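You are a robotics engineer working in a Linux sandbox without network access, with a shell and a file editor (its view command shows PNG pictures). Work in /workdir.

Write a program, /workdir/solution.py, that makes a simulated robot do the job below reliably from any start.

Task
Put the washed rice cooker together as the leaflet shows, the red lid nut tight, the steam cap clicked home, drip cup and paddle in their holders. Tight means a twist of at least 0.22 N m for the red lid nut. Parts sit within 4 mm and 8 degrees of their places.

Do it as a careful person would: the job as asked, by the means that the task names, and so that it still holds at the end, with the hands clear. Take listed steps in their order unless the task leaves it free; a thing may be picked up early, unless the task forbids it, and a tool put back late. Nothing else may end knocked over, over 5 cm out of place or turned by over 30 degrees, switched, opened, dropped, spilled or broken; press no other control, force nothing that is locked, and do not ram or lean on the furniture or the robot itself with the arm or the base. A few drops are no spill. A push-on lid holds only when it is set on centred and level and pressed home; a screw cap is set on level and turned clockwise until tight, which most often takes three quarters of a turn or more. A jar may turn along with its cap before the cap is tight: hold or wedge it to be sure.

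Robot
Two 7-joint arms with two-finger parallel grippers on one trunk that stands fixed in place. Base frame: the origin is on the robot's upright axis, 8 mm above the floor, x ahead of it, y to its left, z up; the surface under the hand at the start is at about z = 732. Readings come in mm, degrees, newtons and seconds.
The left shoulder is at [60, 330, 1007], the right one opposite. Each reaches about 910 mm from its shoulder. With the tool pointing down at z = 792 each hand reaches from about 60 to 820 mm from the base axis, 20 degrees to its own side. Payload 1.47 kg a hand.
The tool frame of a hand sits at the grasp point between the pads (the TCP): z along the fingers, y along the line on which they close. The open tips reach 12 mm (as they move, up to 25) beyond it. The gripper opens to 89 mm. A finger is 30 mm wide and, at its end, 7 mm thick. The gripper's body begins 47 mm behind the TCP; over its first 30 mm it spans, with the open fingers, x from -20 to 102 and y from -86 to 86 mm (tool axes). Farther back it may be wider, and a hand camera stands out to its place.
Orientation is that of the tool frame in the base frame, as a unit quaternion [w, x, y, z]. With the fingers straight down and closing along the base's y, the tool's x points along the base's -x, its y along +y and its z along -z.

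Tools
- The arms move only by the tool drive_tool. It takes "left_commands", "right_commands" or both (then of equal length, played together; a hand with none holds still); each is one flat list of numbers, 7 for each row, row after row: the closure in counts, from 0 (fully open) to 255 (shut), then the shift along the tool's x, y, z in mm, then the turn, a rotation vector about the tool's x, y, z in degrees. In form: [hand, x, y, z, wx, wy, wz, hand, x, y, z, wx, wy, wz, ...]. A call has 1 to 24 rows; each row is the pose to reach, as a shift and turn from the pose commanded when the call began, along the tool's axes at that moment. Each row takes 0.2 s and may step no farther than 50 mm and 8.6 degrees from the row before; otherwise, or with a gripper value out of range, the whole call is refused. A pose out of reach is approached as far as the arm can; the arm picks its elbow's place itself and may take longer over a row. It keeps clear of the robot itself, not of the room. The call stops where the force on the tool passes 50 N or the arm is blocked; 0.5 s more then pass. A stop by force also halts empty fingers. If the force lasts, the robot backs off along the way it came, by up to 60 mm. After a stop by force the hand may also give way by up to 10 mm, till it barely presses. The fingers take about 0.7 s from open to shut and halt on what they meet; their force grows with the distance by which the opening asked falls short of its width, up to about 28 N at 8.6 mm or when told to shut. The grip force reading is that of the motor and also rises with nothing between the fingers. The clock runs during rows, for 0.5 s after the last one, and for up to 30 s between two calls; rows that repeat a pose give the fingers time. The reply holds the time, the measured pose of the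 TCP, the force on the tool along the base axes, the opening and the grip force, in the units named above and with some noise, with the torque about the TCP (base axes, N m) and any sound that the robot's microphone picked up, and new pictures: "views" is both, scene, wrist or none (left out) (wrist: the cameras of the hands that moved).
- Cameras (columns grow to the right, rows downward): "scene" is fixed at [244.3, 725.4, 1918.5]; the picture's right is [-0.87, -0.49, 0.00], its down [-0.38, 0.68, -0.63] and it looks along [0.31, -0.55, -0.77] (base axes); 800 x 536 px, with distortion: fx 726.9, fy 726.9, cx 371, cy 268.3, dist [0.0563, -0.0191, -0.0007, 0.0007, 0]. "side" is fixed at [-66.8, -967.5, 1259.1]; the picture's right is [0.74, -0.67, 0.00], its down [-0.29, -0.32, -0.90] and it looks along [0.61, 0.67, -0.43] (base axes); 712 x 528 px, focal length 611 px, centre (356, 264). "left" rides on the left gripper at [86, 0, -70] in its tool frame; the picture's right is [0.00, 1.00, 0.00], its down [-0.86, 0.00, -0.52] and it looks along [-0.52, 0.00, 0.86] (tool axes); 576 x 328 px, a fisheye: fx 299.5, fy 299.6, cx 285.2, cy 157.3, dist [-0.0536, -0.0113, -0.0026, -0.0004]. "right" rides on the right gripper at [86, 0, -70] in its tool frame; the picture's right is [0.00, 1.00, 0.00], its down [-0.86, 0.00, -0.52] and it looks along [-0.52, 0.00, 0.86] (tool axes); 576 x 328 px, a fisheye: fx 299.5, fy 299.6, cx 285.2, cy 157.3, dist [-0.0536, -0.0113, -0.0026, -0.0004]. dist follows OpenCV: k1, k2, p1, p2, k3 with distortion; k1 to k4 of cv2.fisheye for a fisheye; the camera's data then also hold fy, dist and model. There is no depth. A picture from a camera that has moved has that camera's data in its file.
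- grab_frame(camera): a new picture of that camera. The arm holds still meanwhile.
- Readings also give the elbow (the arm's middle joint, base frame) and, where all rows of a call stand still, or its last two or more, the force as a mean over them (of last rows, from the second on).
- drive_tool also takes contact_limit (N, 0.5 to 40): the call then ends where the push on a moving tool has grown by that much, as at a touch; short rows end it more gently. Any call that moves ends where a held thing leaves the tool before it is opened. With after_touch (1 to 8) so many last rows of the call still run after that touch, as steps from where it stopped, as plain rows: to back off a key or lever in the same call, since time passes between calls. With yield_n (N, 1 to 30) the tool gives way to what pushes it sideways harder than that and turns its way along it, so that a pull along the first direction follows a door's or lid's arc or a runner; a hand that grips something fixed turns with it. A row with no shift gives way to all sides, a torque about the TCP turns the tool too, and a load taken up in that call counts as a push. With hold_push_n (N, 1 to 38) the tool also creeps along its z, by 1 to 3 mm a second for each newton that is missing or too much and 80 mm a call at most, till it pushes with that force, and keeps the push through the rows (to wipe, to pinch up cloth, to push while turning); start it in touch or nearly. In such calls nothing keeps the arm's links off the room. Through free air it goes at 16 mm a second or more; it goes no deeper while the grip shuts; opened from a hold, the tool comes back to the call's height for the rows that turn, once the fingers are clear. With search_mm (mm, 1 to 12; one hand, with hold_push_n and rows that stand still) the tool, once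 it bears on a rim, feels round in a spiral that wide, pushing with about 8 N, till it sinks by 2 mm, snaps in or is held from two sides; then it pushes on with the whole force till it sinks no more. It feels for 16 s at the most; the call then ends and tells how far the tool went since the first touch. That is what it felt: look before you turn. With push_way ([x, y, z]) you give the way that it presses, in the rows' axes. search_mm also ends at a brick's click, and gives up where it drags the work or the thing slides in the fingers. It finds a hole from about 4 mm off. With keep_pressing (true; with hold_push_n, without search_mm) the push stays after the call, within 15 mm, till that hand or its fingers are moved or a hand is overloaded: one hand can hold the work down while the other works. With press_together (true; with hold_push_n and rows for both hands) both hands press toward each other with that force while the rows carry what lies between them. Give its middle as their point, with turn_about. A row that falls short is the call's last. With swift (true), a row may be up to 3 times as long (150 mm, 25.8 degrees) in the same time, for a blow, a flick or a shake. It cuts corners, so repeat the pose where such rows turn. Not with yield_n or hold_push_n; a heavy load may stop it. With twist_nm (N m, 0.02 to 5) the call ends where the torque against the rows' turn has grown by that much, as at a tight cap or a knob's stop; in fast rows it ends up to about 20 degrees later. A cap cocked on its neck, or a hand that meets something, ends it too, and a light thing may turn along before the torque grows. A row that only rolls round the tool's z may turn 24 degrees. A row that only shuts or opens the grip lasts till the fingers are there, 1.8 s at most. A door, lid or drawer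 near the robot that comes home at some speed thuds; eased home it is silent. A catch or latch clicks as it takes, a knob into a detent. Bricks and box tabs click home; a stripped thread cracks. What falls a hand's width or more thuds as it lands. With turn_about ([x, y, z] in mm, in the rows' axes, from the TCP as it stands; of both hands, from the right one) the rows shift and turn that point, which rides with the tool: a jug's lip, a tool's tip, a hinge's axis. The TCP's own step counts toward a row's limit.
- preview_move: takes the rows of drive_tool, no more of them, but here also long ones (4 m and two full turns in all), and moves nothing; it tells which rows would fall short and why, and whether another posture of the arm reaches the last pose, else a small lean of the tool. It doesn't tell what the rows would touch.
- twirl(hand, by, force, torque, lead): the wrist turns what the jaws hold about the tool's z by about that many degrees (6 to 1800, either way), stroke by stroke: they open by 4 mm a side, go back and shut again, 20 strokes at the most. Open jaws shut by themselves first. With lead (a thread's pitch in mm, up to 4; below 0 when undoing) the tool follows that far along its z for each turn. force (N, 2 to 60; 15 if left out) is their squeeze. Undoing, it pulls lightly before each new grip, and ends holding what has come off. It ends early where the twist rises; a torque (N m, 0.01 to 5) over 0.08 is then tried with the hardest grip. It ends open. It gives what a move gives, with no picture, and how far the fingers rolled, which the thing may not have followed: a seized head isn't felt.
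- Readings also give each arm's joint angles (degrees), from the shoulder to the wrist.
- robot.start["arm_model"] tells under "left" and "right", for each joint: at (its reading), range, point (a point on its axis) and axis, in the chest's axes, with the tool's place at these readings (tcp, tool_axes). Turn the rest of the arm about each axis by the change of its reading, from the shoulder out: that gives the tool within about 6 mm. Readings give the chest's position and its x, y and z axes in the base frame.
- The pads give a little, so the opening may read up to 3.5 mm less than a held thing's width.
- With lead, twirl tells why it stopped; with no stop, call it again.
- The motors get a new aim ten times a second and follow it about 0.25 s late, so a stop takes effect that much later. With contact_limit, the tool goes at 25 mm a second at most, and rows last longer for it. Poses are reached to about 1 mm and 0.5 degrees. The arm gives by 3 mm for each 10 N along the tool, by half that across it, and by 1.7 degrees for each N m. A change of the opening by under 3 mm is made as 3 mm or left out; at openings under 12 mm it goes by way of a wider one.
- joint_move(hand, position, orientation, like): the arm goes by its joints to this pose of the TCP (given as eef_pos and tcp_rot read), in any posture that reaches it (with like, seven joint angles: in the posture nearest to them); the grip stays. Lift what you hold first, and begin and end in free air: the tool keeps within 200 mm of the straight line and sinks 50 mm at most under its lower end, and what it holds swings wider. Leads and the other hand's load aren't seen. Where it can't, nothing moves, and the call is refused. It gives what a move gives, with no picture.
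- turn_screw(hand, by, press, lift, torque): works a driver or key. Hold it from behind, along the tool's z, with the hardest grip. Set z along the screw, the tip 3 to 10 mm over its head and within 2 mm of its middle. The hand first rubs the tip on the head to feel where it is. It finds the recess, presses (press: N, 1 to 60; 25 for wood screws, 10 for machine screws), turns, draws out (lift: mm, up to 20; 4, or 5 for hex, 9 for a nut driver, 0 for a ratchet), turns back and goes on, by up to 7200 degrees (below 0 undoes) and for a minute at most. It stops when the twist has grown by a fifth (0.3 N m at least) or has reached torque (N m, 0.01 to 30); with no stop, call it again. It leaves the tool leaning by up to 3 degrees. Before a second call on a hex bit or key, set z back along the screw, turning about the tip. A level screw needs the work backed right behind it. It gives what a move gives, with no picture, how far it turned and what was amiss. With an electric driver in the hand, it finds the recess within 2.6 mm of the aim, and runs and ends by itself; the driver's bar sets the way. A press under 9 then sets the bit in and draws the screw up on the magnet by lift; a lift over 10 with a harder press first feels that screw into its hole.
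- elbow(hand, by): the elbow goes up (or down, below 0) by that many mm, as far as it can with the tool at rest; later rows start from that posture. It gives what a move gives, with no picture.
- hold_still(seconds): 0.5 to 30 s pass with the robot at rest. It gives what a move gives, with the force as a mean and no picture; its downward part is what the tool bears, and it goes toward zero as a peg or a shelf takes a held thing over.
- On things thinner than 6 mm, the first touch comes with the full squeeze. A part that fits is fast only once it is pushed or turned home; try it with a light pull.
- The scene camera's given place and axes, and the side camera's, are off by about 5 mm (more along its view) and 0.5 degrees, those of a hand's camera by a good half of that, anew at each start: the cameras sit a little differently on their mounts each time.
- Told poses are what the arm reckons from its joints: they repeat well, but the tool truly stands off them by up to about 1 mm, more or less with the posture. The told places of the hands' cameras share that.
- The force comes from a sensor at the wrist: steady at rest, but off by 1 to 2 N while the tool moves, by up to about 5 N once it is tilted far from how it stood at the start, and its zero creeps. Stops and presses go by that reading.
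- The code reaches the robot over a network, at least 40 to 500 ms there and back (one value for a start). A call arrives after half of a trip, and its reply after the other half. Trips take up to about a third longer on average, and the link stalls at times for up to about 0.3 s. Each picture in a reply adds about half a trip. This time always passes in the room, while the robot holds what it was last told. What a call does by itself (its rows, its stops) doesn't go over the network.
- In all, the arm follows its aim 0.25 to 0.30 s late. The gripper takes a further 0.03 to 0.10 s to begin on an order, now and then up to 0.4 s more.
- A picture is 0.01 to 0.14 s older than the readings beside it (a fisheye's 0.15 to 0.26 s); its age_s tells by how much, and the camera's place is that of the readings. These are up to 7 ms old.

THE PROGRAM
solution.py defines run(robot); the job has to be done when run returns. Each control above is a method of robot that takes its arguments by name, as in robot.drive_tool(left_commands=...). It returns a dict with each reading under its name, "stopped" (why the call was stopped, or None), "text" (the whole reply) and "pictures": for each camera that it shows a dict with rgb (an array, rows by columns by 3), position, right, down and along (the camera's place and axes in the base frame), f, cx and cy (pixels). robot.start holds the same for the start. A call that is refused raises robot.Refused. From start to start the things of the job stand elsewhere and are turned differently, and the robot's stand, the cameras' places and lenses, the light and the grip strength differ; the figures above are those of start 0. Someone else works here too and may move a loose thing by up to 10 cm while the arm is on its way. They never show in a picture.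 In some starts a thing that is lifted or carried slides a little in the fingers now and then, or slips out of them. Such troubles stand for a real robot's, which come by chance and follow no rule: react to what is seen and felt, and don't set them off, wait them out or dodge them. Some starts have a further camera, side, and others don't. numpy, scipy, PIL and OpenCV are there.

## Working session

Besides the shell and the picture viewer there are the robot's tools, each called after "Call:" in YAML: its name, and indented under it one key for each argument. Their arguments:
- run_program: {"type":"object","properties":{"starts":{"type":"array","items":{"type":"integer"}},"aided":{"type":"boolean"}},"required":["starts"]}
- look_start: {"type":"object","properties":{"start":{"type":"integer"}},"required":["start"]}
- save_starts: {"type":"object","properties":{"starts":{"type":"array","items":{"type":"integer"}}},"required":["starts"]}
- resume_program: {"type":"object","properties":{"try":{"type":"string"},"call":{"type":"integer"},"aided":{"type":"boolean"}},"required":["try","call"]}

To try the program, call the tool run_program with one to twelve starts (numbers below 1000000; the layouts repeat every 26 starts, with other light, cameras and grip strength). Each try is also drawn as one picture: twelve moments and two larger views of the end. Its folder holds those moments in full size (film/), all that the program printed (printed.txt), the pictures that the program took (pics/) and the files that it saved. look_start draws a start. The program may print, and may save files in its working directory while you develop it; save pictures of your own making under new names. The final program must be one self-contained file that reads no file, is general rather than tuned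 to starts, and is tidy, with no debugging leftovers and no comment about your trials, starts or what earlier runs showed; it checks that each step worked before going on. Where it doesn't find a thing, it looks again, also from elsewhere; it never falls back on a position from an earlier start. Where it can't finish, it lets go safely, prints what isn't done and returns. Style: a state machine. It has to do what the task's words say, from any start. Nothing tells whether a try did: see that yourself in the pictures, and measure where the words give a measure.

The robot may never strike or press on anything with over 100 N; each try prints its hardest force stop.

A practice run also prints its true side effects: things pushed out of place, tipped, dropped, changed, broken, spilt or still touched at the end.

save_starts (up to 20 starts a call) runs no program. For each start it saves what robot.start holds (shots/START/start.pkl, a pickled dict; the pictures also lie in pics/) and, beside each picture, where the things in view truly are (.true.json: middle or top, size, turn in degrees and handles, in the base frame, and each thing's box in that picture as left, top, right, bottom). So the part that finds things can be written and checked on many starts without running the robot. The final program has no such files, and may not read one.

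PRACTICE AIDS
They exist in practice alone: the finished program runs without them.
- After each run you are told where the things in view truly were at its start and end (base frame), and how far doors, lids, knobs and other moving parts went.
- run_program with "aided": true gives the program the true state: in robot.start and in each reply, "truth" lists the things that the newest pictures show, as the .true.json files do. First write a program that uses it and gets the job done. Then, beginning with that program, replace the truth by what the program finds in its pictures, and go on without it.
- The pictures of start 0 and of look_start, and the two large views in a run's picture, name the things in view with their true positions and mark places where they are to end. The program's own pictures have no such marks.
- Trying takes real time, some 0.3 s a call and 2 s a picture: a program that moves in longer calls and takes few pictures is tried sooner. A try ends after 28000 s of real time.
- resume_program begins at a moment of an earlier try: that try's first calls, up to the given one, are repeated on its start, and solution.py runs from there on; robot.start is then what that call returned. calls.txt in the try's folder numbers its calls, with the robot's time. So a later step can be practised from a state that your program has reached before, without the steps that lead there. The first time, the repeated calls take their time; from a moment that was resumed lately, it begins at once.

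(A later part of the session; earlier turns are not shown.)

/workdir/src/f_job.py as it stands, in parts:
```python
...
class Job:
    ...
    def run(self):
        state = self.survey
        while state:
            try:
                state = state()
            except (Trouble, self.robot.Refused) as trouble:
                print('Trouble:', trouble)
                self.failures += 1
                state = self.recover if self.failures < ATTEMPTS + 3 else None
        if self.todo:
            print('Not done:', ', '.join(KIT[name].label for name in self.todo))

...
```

Call:
run_program:
  starts: [132,133,134,135,136,137,138,139,140,141]
  aided: true

```text
start 132: the program ran to its end; ended at 1118 s after 597 calls; force stops 0; side effects: none; picture: runs/051_start132/film.png
truly, at the start (base frame, mm): rice cooker body middle [662.0, -161.0, 810.0], turned -97.0 degrees; inner pot middle [917.0, 109.0, 791.0], turned -78.0 degrees; steaming insert middle [692.0, 68.0, 766.0], turned -97.0 degrees; grey sealing gasket middle [506.0, -419.0, 742.0], turned -106.0 degrees; steel pressure plate middle [810.0, -452.0, 762.0], turned -97.0 degrees; cream lid shell middle [584.0, -659.0, 755.0], turned -93.0 degrees; pressure weight middle [755.0, 161.0, 748.0], turned -107.0 degrees; red float pin middle [622.0, 324.0, 755.0], turned -78.0 degrees; drip cup middle [768.0, -633.0, 759.0], turned -79.0 degrees; rice paddle middle [699.0, 315.0, 823.0], turned -78.0 degrees; red lid nut middle [555.0, 138.0, 747.0], turned -66.0 degrees; black steam cap middle [636.0, 281.0, 758.0], turned -78.0 degrees
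truly, at the end (base frame, mm): rice cooker body middle [662.0, -161.0, 810.0], turned -97.0 degrees; inner pot middle [672.0, -164.0, 826.0], turned -98.0 degrees; steaming insert middle [670.0, -164.0, 805.0], turned -120.0 degrees; grey sealing gasket middle [671.0, -164.0, 865.0], turned -85.0 degrees; steel pressure plate middle [681.0, -165.0, 893.0], turned -97.0 degrees; cream lid shell middle [672.0, -164.0, 895.0], turned -97.0 degrees; pressure weight middle [724.0, -170.0, 916.0], turned -174.0 degrees; red float pin middle [690.0, -113.0, 894.0], turned -53.0 degrees; drip cup middle [686.0, -38.0, 809.0], turned 83.0 degrees; rice paddle middle [654.0, -297.0, 848.0], turned -7.0 degrees; red lid nut middle [671.0, -164.0, 911.0], turned -99.0 degrees; black steam cap middle [677.0, -217.0, 900.0], turned 128.0 degrees

start 133: the program ran to its end; ended at 813 s after 475 calls; force stops 0; side effects: none; picture: runs/051_start133/film.png
truly, at the start (base frame, mm): rice cooker body middle [674.0, -238.0, 817.0], turned -98.0 degrees; inner pot middle [835.0, 19.0, 799.0], turned -99.0 degrees; steaming insert middle [614.0, 25.0, 774.0], turned -106.0 degrees; grey sealing gasket middle [469.0, -468.0, 750.0], turned -101.0 degrees; steel pressure plate middle [776.0, -526.0, 769.0], turned -99.0 degrees; cream lid shell middle [514.0, -705.0, 763.0], turned -100.0 degrees; pressure weight middle [693.0, 123.0, 756.0], turned -71.0 degrees; red float pin middle [602.0, 288.0, 763.0], turned -95.0 degrees; drip cup middle [690.0, -666.0, 767.0], turned -73.0 degrees; rice paddle middle [674.0, 257.0, 830.0], turned -95.0 degrees; red lid nut middle [539.0, 179.0, 755.0], turned -109.0 degrees; black steam cap middle [604.0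, 243.0, 766.0], turned -95.0 degrees
truly, at the end (base frame, mm): rice cooker body middle [674.0, -238.0, 817.0], turned -98.0 degrees; inner pot middle [682.0, -242.0, 834.0], turned -98.0 degrees; steaming insert middle [683.0, -241.0, 813.0], turned -114.0 degrees; grey sealing gasket middle [682.0, -241.0, 873.0], turned -65.0 degrees; steel pressure plate middle [693.0, -242.0, 900.0], turned -99.0 degrees; cream lid shell middle [683.0, -240.0, 903.0], turned -99.0 degrees; pressure weight middle [693.0, 123.0, 756.0], turned -71.0 degrees; red float pin middle [917.0, 43.0, 750.0], turned 77.0 degrees; drip cup middle [690.0, -666.0, 767.0], turned -73.0 degrees; rice paddle middle [674.0, 257.0, 830.0], turned -95.0 degrees; red lid nut middle [683.0, -241.0, 919.0], turned -157.0 degrees; black steam cap middle [687.0, -294.0, 908.0], turned 171.0 degrees

start 134: the program ran to its end; ended at 1298 s after 653 calls; force stops 0; side effects: none; picture: runs/051_start134/film.png
truly, at the start (base frame, mm): rice cooker body middle [669.0, -234.0, 822.0], turned -102.0 degrees; inner pot middle [872.0, 48.0, 803.0], turned -102.0 degrees; steaming insert middle [557.0, 38.0, 778.0], turned -105.0 degrees; grey sealing gasket middle [515.0, -482.0, 754.0], turned -94.0 degrees; steel pressure plate middle [766.0, -507.0, 774.0], turned -100.0 degrees; cream lid shell middle [558.0, -703.0, 767.0], turned -104.0 degrees; pressure weight middle [691.0, 68.0, 760.0], turned -85.0 degrees; red float pin middle [623.0, 279.0, 767.0], turned -108.0 degrees; drip cup middle [700.0, -688.0, 771.0], turned -78.0 degrees; rice paddle middle [686.0, 233.0, 835.0], turned -108.0 degrees; red lid nut middle [529.0, 174.0, 759.0], turned -109.0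 degrees; black steam cap middle [614.0, 235.0, 770.0], turned -108.0 degrees
truly, at the end (base frame, mm): rice cooker body middle [669.0, -234.0, 822.0], turned -102.0 degrees; inner pot middle [678.0, -238.0, 838.0], turned -103.0 degrees; steaming insert middle [678.0, -237.0, 817.0], turned -118.0 degrees; grey sealing gasket middle [678.0, -238.0, 877.0], turned -62.0 degrees; steel pressure plate middle [687.0, -239.0, 905.0], turned -103.0 degrees; cream lid shell middle [677.0, -237.0, 907.0], turned -103.0 degrees; pressure weight middle [729.0, -249.0, 928.0], turned -101.0 degrees; red float pin middle [702.0, -189.0, 906.0], turned -148.0 degrees; drip cup middle [703.0, -113.0, 821.0], turned 78.0 degrees; rice paddle middle [649.0, -369.0, 860.0], turned -12.0 degrees; red lid nut middle [677.0, -237.0, 923.0], turned -165.0 degrees; black steam cap middle [677.0, -290.0, 912.0], turned -89.0 degrees

start 135: the program ran to its end; ended at 989 s after 549 calls; force stops 0; side effects: none; picture: runs/051_start135/film.png
truly, at the start (base frame, mm): rice cooker body middle [675.0, -161.0, 824.0], turned -90.0 degrees; inner pot middle [814.0, 119.0, 806.0], turned -81.0 degrees; steaming insert middle [544.0, 81.0, 781.0], turned -86.0 degrees; grey sealing gasket middle [554.0, -416.0, 757.0], turned -98.0 degrees; steel pressure plate middle [798.0, -425.0, 776.0], turned -92.0 degrees; cream lid shell middle [617.0, -639.0, 770.0], turned -85.0 degrees; pressure weight middle [634.0, 212.0, 763.0], turned -79.0 degrees; red float pin middle [554.0, 346.0, 770.0], turned -101.0 degrees; drip cup middle [820.0, -550.0, 774.0], turned -76.0 degrees; rice paddle middle [621.0, 307.0, 837.0], turned -101.0 degrees; red lid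 nut middle [504.0, 208.0, 762.0], turned -81.0 degrees; black steam cap middle [550.0, 301.0, 773.0], turned -101.0 degrees
truly, at the end (base frame, mm): rice cooker body middle [675.0, -161.0, 824.0], turned -90.0 degrees; inner pot middle [686.0, -163.0, 841.0], turned -90.0 degrees; steaming insert middle [685.0, -162.0, 820.0], turned -101.0 degrees; grey sealing gasket middle [685.0, -163.0, 880.0], turned -68.0 degrees; steel pressure plate middle [694.0, -164.0, 907.0], turned -90.0 degrees; cream lid shell middle [685.0, -164.0, 910.0], turned -90.0 degrees; pressure weight middle [738.0, -164.0, 931.0], turned -110.0 degrees; red float pin middle [698.0, -113.0, 909.0], turned -61.0 degrees; drip cup middle [685.0, -35.0, 824.0], turned -91.0 degrees; rice paddle middle [682.0, -297.0, 862.0], turned 0.0 degrees; red lid nut middle [685.0, -164.0, 926.0], turned -119.0 degrees; black steam cap middle [697.0, -216.0, 915.0], turned 164.0 degrees; draining block middle [588.0, 314.0, 771.0], turned -101.0 degrees

start 136: the program ran to its end; ended at 1079 s after 593 calls; force stops 0; side effects: none; picture: runs/051_start136/film.png
truly, at the start (base frame, mm): rice cooker body middle [644.0, -76.0, 816.0], turned -88.0 degrees; inner pot middle [896.0, 100.0, 797.0], turned -71.0 degrees; steaming insert middle [556.0, 166.0, 772.0], turned -90.0 degrees; grey sealing gasket middle [601.0, -341.0, 748.0], turned -94.0 degrees; steel pressure plate middle [833.0, -326.0, 768.0], turned -88.0 degrees; cream lid shell middle [595.0, -563.0, 761.0], turned -73.0 degrees; pressure weight middle [655.0, 305.0, 754.0], turned -81.0 degrees; red float pin middle [599.0, 424.0, 761.0], turned -67.0 degrees; drip cup middle [825.0, -501.0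, 765.0], turned -74.0 degrees; rice paddle middle [676.0, 429.0, 829.0], turned -67.0 degrees; red lid nut middle [457.0, 278.0, 753.0], turned -93.0 degrees; black steam cap middle [621.0, 384.0, 764.0], turned -67.0 degrees; draining block middle [645.0, 416.0, 762.0], turned -67.0 degrees
truly, at the end (base frame, mm): rice cooker body middle [644.0, -76.0, 816.0], turned -88.0 degrees; inner pot middle [655.0, -77.0, 832.0], turned -89.0 degrees; steaming insert middle [653.0, -76.0, 811.0], turned -104.0 degrees; grey sealing gasket middle [654.0, -77.0, 871.0], turned -123.0 degrees; steel pressure plate middle [663.0, -76.0, 899.0], turned -90.0 degrees; cream lid shell middle [653.0, -76.0, 901.0], turned -90.0 degrees; pressure weight middle [705.0, -75.0, 922.0], turned -51.0 degrees; red float pin middle [665.0, -24.0, 900.0], turned -135.0 degrees; drip cup middle [649.0, 50.0, 815.0], turned 91.0 degrees; rice paddle middle [657.0, -211.0, 854.0], turned 2.0 degrees; red lid nut middle [653.0, -76.0, 917.0], turned -147.0 degrees; black steam cap middle [665.0, -128.0, 906.0], turned 95.0 degrees; draining block middle [645.0, 416.0, 762.0], turned -67.0 degrees

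start 137: the program ran to its end; ended at 1013 s after 487 calls; force stops 0; side effects: none; picture: runs/051_start137/film.png
truly, at the start (base frame, mm): rice cooker body middle [645.0, -172.0, 817.0], turned -94.0 degrees; inner pot middle [867.0, 114.0, 798.0], turned -84.0 degrees; steaming insert middle [650.0, 65.0, 773.0], turned -97.0 degrees; grey sealing gasket middle [569.0, -431.0, 749.0], turned -99.0 degrees; steel pressure plate middle [794.0, -452.0, 769.0], turned -100.0 degrees; cream lid shell middle [540.0, -635.0, 762.0], turned -97.0 degrees; pressure weight middle [687.0, 187.0, 755.0], turned -84.0 degrees; red float pin middle [603.0, 322.0, 762.0], turned -79.0 degrees; drip cup middle [678.0, -625.0, 766.0], turned -74.0 degrees; rice paddle middle [680.0, 312.0, 830.0], turned -79.0 degrees; red lid nut middle [521.0, 90.0, 754.0], turned -131.0 degrees; black steam cap middle [617.0, 279.0, 765.0], turned -79.0 degrees
truly, at the end (base frame, mm): rice cooker body middle [645.0, -172.0, 817.0], turned -94.0 degrees; inner pot middle [655.0, -175.0, 833.0], turned -95.0 degrees; steaming insert middle [655.0, -174.0, 812.0], turned -117.0 degrees; grey sealing gasket middle [654.0, -174.0, 872.0], turned -74.0 degrees; steel pressure plate middle [663.0, -174.0, 900.0], turned -95.0 degrees; cream lid shell middle [654.0, -173.0, 902.0], turned -95.0 degrees; pressure weight middle [706.0, -178.0, 923.0], turned -119.0 degrees; red float pin middle [670.0, -122.0, 901.0], turned -50.0 degrees; drip cup middle [662.0, -47.0, 816.0], turned 86.0 degrees; rice paddle middle [644.0, -307.0, 855.0], turned -4.0 degrees; red lid nut middle [654.0, -174.0, 918.0], turned -173.0 degrees; black steam cap middle [661.0,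 -226.0, 907.0], turned -65.0 degrees; draining block middle [647.0, 306.0, 763.0], turned -79.0 degrees

start 138: the program ran to its end; ended at 849 s after 507 calls; force stops 0; side effects: none; picture: runs/051_start138/film.png
truly, at the start (base frame, mm): rice cooker body middle [674.0, -181.0, 813.0], turned -99.0 degrees; inner pot middle [882.0, 106.0, 795.0], turned -86.0 degrees; steaming insert middle [633.0, 65.0, 770.0], turned -108.0 degrees; grey sealing gasket middle [579.0, -421.0, 746.0], turned -104.0 degrees; steel pressure plate middle [787.0, -467.0, 765.0], turned -95.0 degrees; cream lid shell middle [601.0, -660.0, 759.0], turned -81.0 degrees; pressure weight middle [749.0, 206.0, 752.0], turned -98.0 degrees; red float pin middle [567.0, 340.0, 759.0], turned -99.0 degrees; drip cup middle [772.0, -629.0, 763.0], turned -70.0 degrees; rice paddle middle [636.0, 303.0, 826.0], turned -99.0 degrees; red lid nut middle [628.0, 194.0, 751.0], turned -70.0 degrees; black steam cap middle [565.0, 294.0, 762.0], turned -99.0 degrees
truly, at the end (base frame, mm): rice cooker body middle [674.0, -181.0, 813.0], turned -99.0 degrees; inner pot middle [683.0, -182.0, 830.0], turned -100.0 degrees; steaming insert middle [683.0, -183.0, 809.0], turned -118.0 degrees; grey sealing gasket middle [682.0, -183.0, 869.0], turned -84.0 degrees; steel pressure plate middle [691.0, -185.0, 896.0], turned -100.0 degrees; cream lid shell middle [682.0, -183.0, 899.0], turned -99.0 degrees; pressure weight middle [734.0, -192.0, 920.0], turned 162.0 degrees; red float pin middle [702.0, -134.0, 898.0], turned -70.0 degrees; drip cup middle [700.0, -57.0, 813.0], turned -99.0 degrees; rice paddle middle [662.0, -316.0, 851.0], turned -9.0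 degrees; red lid nut middle [682.0, -183.0, 915.0], turned -120.0 degrees; black steam cap middle [685.0, -237.0, 904.0], turned -84.0 degrees; draining block middle [602.0, 309.0, 760.0], turned -99.0 degrees

start 139: the program ran to its end; ended at 1692 s after 925 calls; force stops 0; side effects: none; picture: runs/051_start139/film.png
truly, at the start (base frame, mm): rice cooker body middle [655.0, 2.0, 822.0], turned -81.0 degrees; inner pot middle [830.0, 288.0, 804.0], turned -85.0 degrees; steaming insert middle [613.0, 243.0, 779.0], turned -93.0 degrees; grey sealing gasket middle [618.0, -267.0, 755.0], turned -88.0 degrees; steel pressure plate middle [822.0, -257.0, 774.0], turned -85.0 degrees; cream lid shell middle [652.0, -493.0, 768.0], turned -56.0 degrees; pressure weight middle [467.0, 221.0, 761.0], turned -104.0 degrees; red float pin middle [549.0, 529.0, 768.0], turned -87.0 degrees; drip cup middle [870.0, -419.0, 772.0], turned -99.0 degrees; rice paddle middle [624.0, 508.0, 835.0], turned -87.0 degrees; red lid nut middle [450.0, 307.0, 759.0], turned -95.0 degrees; black steam cap middle [557.0, 484.0, 770.0], turned -87.0 degrees
truly, at the end (base frame, mm): rice cooker body middle [658.0, -1.0, 822.0], turned -84.0 degrees; inner pot middle [668.0, 0.0, 839.0], turned -84.0 degrees; steaming insert middle [669.0, -1.0, 818.0], turned -102.0 degrees; grey sealing gasket middle [668.0, 0.0, 878.0], turned -39.0 degrees; steel pressure plate middle [677.0, 1.0, 905.0], turned -85.0 degrees; cream lid shell middle [668.0, 0.0, 908.0], turned -85.0 degrees; pressure weight middle [720.0, 5.0, 929.0], turned -174.0 degrees; red float pin middle [676.0, 53.0, 907.0], turned -20.0 degrees; drip cup middle [653.0, 125.0, 822.0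], turned 97.0 degrees; rice paddle middle [680.0, -129.0, 860.0], turned -174.0 degrees; red lid nut middle [668.0, 0.0, 923.0], turned 160.0 degrees; black steam cap middle [684.0, -51.0, 913.0], turned 10.0 degrees; draining block middle [590.0, 506.0, 769.0], turned -87.0 degrees

start 140: the program ran to its end; ended at 827 s after 508 calls; force stops 0; side effects: none; picture: runs/051_start140/film.png
truly, at the start (base frame, mm): rice cooker body middle [685.0, -122.0, 823.0], turned -92.0 degrees; inner pot middle [866.0, 193.0, 804.0], turned -104.0 degrees; steaming insert middle [559.0, 131.0, 779.0], turned -98.0 degrees; grey sealing gasket middle [643.0, -378.0, 755.0], turned -89.0 degrees; steel pressure plate middle [864.0, -371.0, 775.0], turned -90.0 degrees; cream lid shell middle [629.0, -623.0, 768.0], turned -119.0 degrees; pressure weight middle [648.0, 250.0, 762.0], turned -63.0 degrees; red float pin middle [562.0, 362.0, 768.0], turned -85.0 degrees; drip cup middle [870.0, -505.0, 772.0], turned -96.0 degrees; rice paddle middle [637.0, 344.0, 836.0], turned -85.0 degrees; red lid nut middle [584.0, 245.0, 760.0], turned -90.0 degrees; black steam cap middle [571.0, 318.0, 771.0], turned -85.0 degrees; draining block middle [604.0, 341.0, 769.0], turned -85.0 degrees
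truly, at the end (base frame, mm): rice cooker body middle [685.0, -122.0, 823.0], turned -92.0 degrees; inner pot middle [696.0, -123.0, 839.0], turned -93.0 degrees; steaming insert middle [694.0, -125.0, 818.0], turned -110.0 degrees; grey sealing gasket middle [695.0, -124.0, 878.0], turned -108.0 degrees; steel pressure plate middle [703.0, -125.0, 906.0], turned -93.0 degrees; cream lid shell middle [693.0, -124.0, 908.0], turned -93.0 degrees; pressure weight middle [746.0, -127.0, 930.0], turned -96.0 degrees; red float pin middle [708.0, -73.0, 907.0], turned -48.0 degrees; drip cup middle [699.0, 4.0, 822.0], turned -92.0 degrees; rice paddle middle [688.0, -258.0, 861.0], turned -3.0 degrees; red lid nut middle [694.0, -125.0, 924.0], turned -131.0 degrees; black steam cap middle [702.0, -177.0, 913.0], turned -63.0 degrees; draining block middle [604.0, 341.0, 769.0], turned -85.0 degrees

start 141: the program ran to its end; ended at 899 s after 539 calls; force stops 0; side effects: none; picture: runs/051_start141/film.png
truly, at the start (base frame, mm): rice cooker body middle [675.0, -224.0, 816.0], turned -98.0 degrees; inner pot middle [840.0, 33.0, 798.0], turned -100.0 degrees; steaming insert middle [632.0, 19.0, 773.0], turned -101.0 degrees; grey sealing gasket middle [589.0, -477.0, 749.0], turned -106.0 degrees; steel pressure plate middle [798.0, -519.0, 768.0], turned -102.0 degrees; cream lid shell middle [549.0, -689.0, 762.0], turned -107.0 degrees; pressure weight middle [679.0, 127.0, 755.0], turned -97.0 degrees; red float pin middle [575.0, 287.0, 762.0], turned -75.0 degrees; drip cup middle [775.0, -652.0, 766.0], turned -71.0 degrees; rice paddle middle [652.0, 281.0, 829.0], turned -75.0 degrees; red lid nut middle [513.0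, 125.0, 754.0], turned -64.0 degrees; black steam cap middle [591.0, 245.0, 765.0], turned -75.0 degrees
truly, at the end (base frame, mm): rice cooker body middle [675.0, -224.0, 816.0], turned -98.0 degrees; inner pot middle [684.0, -225.0, 833.0], turned -99.0 degrees; steaming insert middle [684.0, -225.0, 812.0], turned -110.0 degrees; grey sealing gasket middle [684.0, -226.0, 872.0], turned -84.0 degrees; steel pressure plate middle [693.0, -228.0, 899.0], turned -98.0 degrees; cream lid shell middle [685.0, -226.0, 902.0], turned -98.0 degrees; pressure weight middle [736.0, -233.0, 923.0], turned -135.0 degrees; red float pin middle [703.0, -176.0, 901.0], turned -114.0 degrees; drip cup middle [701.0, -100.0, 816.0], turned -98.0 degrees; rice paddle middle [666.0, -360.0, 854.0], turned -8.0 degrees; red lid nut middle [684.0, -227.0, 918.0], turned -110.0 degrees; black steam cap middle [689.0, -279.0, 907.0], turned -68.0 degrees; draining block middle [620.0, 273.0, 763.0], turned -75.0 degrees
```

```bash
cd /workdir; python dev/rep.py 051 | sed 's/Trouble: //g; s/the \(left\|right\) arm was stopped on its way: stopped in row [0-9]* ([a-z]* hand): //g' | cut -c1-700; grep -H "INSP paddle" runs/051_*/printed.txt | sed 's/runs.//; s/.printed.txt: *INSP paddle//' | tr -s ' '
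```

```text
051_start132 |pot l50 (alig body 0.44 e1.5) <<the cooker body is not where it should be>> RECOVER PUT_ASIDE SEARCH l50 |insert r22 |gasket r0 |insert r8 RECENTRE |plate r15 |lid r-15 |nut r12 |cap l45 (alig lid 0.46 e1.4) |pin l30 |weight l45 |lid |paddle l-63> r-63 POISE r0 POISE |cup r30> r15 |lid | END [] t1118 paddle 3.5/1
051_start133 |pot r40 |insert r8 |gasket r0 |insert |plate r15 |lid r-15 |nut r12 |cap r30 |pin r30 <<the held thing left the tool; t>> RECOVER SEARCH <<no grip found for the float pin>> RECOVER SEARCH <<no grip found for the float pin>> RECOVER SEARCH <<no grip found for the float pin>> RECOVER SEARCH <<no grip found for the float pin>> RECOVER SEARCH <<no grip found for the float pin>> RECOVER SEARCH <<no grip found for the float pin>> RECOVER SEARCH <<no grip found for the float pin>> RECOVER <<Not done: float pin, pressure weight, rice paddle, drip cup>> END ['pin'] t813 pin 353.3/83 weight 410.1/0 paddle 628.0/1 cup 553.4/0
051_start134 |pot l50 (alig body 0.48 e1.6) <<the cooker body is not where it should be>> RECOVER PUT_ASIDE SEARCH l50 (alig pot 0.26 e15.4) |insert r8 |gasket r0 |insert |plate r15 |lid r-15 |nut r12 |cap r30 |pin r30 |weight r15 <<the held thing left the tool; t>> RECOVER SEARCH r15 |lid |paddle l-63> r-63 <<the rice paddle slipped out of the fingers>> RECOVER SEARCH r-63 (appr paddle 0.07 e63.7) <<the rice paddle is not where it was>> RECOVER SEARCH r-53 POISE r0 POISE r0 POISE |cup r15 |lid | END [] t1298 paddle 3.7/1
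051_start135 |pot l40 |insert r8 |gasket r0 |insert |plate r15 |lid r-15 |nut r12 |cap r30 |pin l30 |weight r30 |lid |paddle l-63> r-63 <<the held thing left the tool; t>> RECOVER SEARCH r-63 POISE r-20 POISE |cup r30> r15 |lid | END [] t989 pin 2.9/0 paddle 3.8/1
051_start136 |pot l50 |insert r8 |gasket r0 <<the fingers met something on their way to the sealing gasket>> RECOVER SEARCH r0 |insert r8 RECENTRE |plate r30 |lid r-15 <<the held thing left the tool; t>> RECOVER SEARCH r-15 |nut r12 |cap l30 <<the held thing left the tool; the>> RECOVER SEARCH <<REFUSED joint_move it found no way there; nothing moved>> l-125> l55 (alig lid 0.07 e1.1) |pin l15 |weight l30 |lid |paddle l-63> r-63 POISE |cup r30> l0 |lid | END [] t1079 paddle 2.9/1
051_start137 |pot l40 (alig body 0.52 e2.0) |insert r15 |gasket r0 |insert |plate r15 |lid r-15 |nut r0 |cap r30 |pin l30 |weight r30 |lid |paddle l-63> r-63 <<the rice paddle slipped out of the fingers>> RECOVER SEARCH r-63 POISE |cup r10 |lid | END [] t1012
051_start138 |pot l40 (alig body 0.75 e3.7) |insert r8 |gasket r0 |insert |plate r15 |lid r-15 <<the fingers did not close on the lid shell>> RECOVER SEARCH r-15 |nut r25 |cap r30 |pin l30 |weight l45 |lid |paddle l-63> r-63 POISE |cup r30> r15 |lid | END [] t849 pot 3.0/0
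051_start139 |pot l30 (alig pot 0.93 e2.6) |insert l15 |gasket r0 |insert |plate r30 |lid r-15 |nut r25 |cap l15 <<the held thing left the tool; the >> RECOVER SEARCH l-125> r55 |pin l15 <<the held thing left the tool; the >> RECOVER SEARCH l-68> SEARCH l83 <<the held thing left the tool; the >> RECOVER SEARCH l-31> <<the fingers met something on their way to the float pin>> RECOVER SEARCH <<REFUSED joint_move it found no way there; nothing moved>> l83 (alig body 0.59 e3.1) |weight r30 |lid l15 RECENTRE l15 RECENTRE l15 RECENTRE |paddle l-63> <<the held thing left the tool; the>> RECOVER SEARCH l88> r-53 POISE r-63 POISE r-63 POISE r-63 POISE |cup r30> l0 |lid l15 RECENTRE l15 RECENTRE l15 R
051_start140 |pot l40 (alig body 0.70 e2.8) |insert r8 |gasket r0 |insert r8 RECENTRE |plate r30 |lid r0 |nut r25 |cap r30 |pin l30 |weight r30 |lid |paddle l-53> (appr paddle 0.77 e2.3) <<REFUSED joint_move it found no way there; nothing moved>> <<REFUSED joint_move it found no way there; nothing moved>> r-63 POISE |cup r35> l15 |lid | END [] t827 pot 3.2/0 paddle 3.4/1
051_start141 |pot l50 (alig body 0.35 e1.4) <<the cooker body is not where it should be>> RECOVER PUT_ASIDE SEARCH l50 |insert r8 |gasket r0 |insert |plate r15 (appr plate 0.13 e82.7) <<the pressure plate is not where it was>> RECOVER SEARCH r15 |lid r-15 |nut r12 |cap r30 |pin r30 |weight r30 |lid |paddle r-63 POISE r0 POISE |cup r30> r10 |lid | END [] t899 paddle 3.8/1
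051_start132 est [ -0.4 -133.9] tilt 3.0 true [ -0.7 -134.6] 3
051_start132 est [ 0.4 -133. ] tilt 1.7 true [ 0.1 -133.5] 1
051_start134 est [ 1.3 -134.1] tilt 3.1 true [ 2.2 -134.3] 3
051_start134 est [ 1.2 -133.2] tilt 1.9 true [ 1. -133.5] 2
051_start134 est [ -0.3 -132.7] tilt 1.1 true [ 0. -133.7] 1
051_start135 est [ -0. -133.6] tilt 2.4 true [ -1.5 -134.5] 2
051_start135 est [ -0.7 -132.9] tilt 1.3 true [ -1.5 -133.5] 1
051_start136 est [ -0.3 -132.7] tilt 1.2 true [ -0.2 -132.9] 1
051_start137 est [ 0.1 -132.2] tilt 0.8 true [ -0.1 -132.2] 1
051_start138 est [ 0.8 -133. ] tilt 1.7 true [ 0.8 -132.7] 2
051_start139 est [ 0.7 -134.5] tilt 3.8 true [ 1.3 -134.3] 4
051_start139 est [ -0.7 -123.7] tilt 5.5 true [ 0.3 -124.1] 6
051_start139 est [ 1.6 -126.8] tilt 0.8 true [ 2. -127.3] 1
051_start139 est [ 0.3 -126.7] tilt 1.2 true [ -0. -127.1] 1
051_start140 est [ 0.2 -132.5] tilt 1.5 true [ -0.8 -133.3] 1
051_start141 est [ -0.9 -133.5] tilt 2.5 true [ -0.5 -133.7] 2
051_start141 est [ 0.5 -133. ] tilt 1.6 true [ 1.5 -133.4] 1
```

```bash
cd /workdir; ls; wc -l src/*; cat dev/mk.sh; cat dev/ap.sh; cat dev/e_.py | head -40
```

```text
dev
old
pics
runs
shots
solution.py
src
src_022
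src_023
src_030
src_031
src_032
src_033
src_034
src_041
src_045
src_050
start0
  182 src/a_geom.py
  242 src/b_kit.py
  504 src/c_vision.py
  219 src/d_arm.py
  253 src/e_plan.py
  568 src/f_job.py
 1968 total
cd /workdir; cat src/a_geom.py src/b_kit.py src/d_arm.py src/c_vision.py src/e_plan.py src/f_job.py > solution.py
if [ "$1" != final ]; then cat dev/hook.py dev/model.py >> solution.py; echo >> solution.py; echo "$1" >> solution.py; fi
python -c "import solution"
cd /workdir/dev; python -c "from ed import *; exec(open('e_.py').read())" && cd .. && bash dev/mk.sh
sub('f',"PADDLE_PLAY, PADDLE_LEAN = 2, .9","PADDLE_PLAY, PADDLE_LEAN, PADDLE_PRESS = 2, .9, .7")
sub('f','''        self.goal = varied(seat, [(wall, 0, now[2, 3], 0, side * PADDLE_LEAN, 0)], mouth)[0]
        self.arm.nudge(1.5 * UP)
        self.arm.reach(self.hand_for(self.goal, 1), self.held[:3, 3])
''','''        self.goal = varied(seat, [(wall, 0, now[2, 3], 0, side * PADDLE_LEAN, 0)], mouth)[0]
        pressed = varied(self.goal, [(0, 0, 0, 0, -side * PADDLE_PRESS, 0)], frame(apply(inv(self.held), PAD)))[0]
        self.arm.nudge(1.5 * UP)
        self.arm.reach(self.hand_for(pressed, 1), PAD)
''')
```

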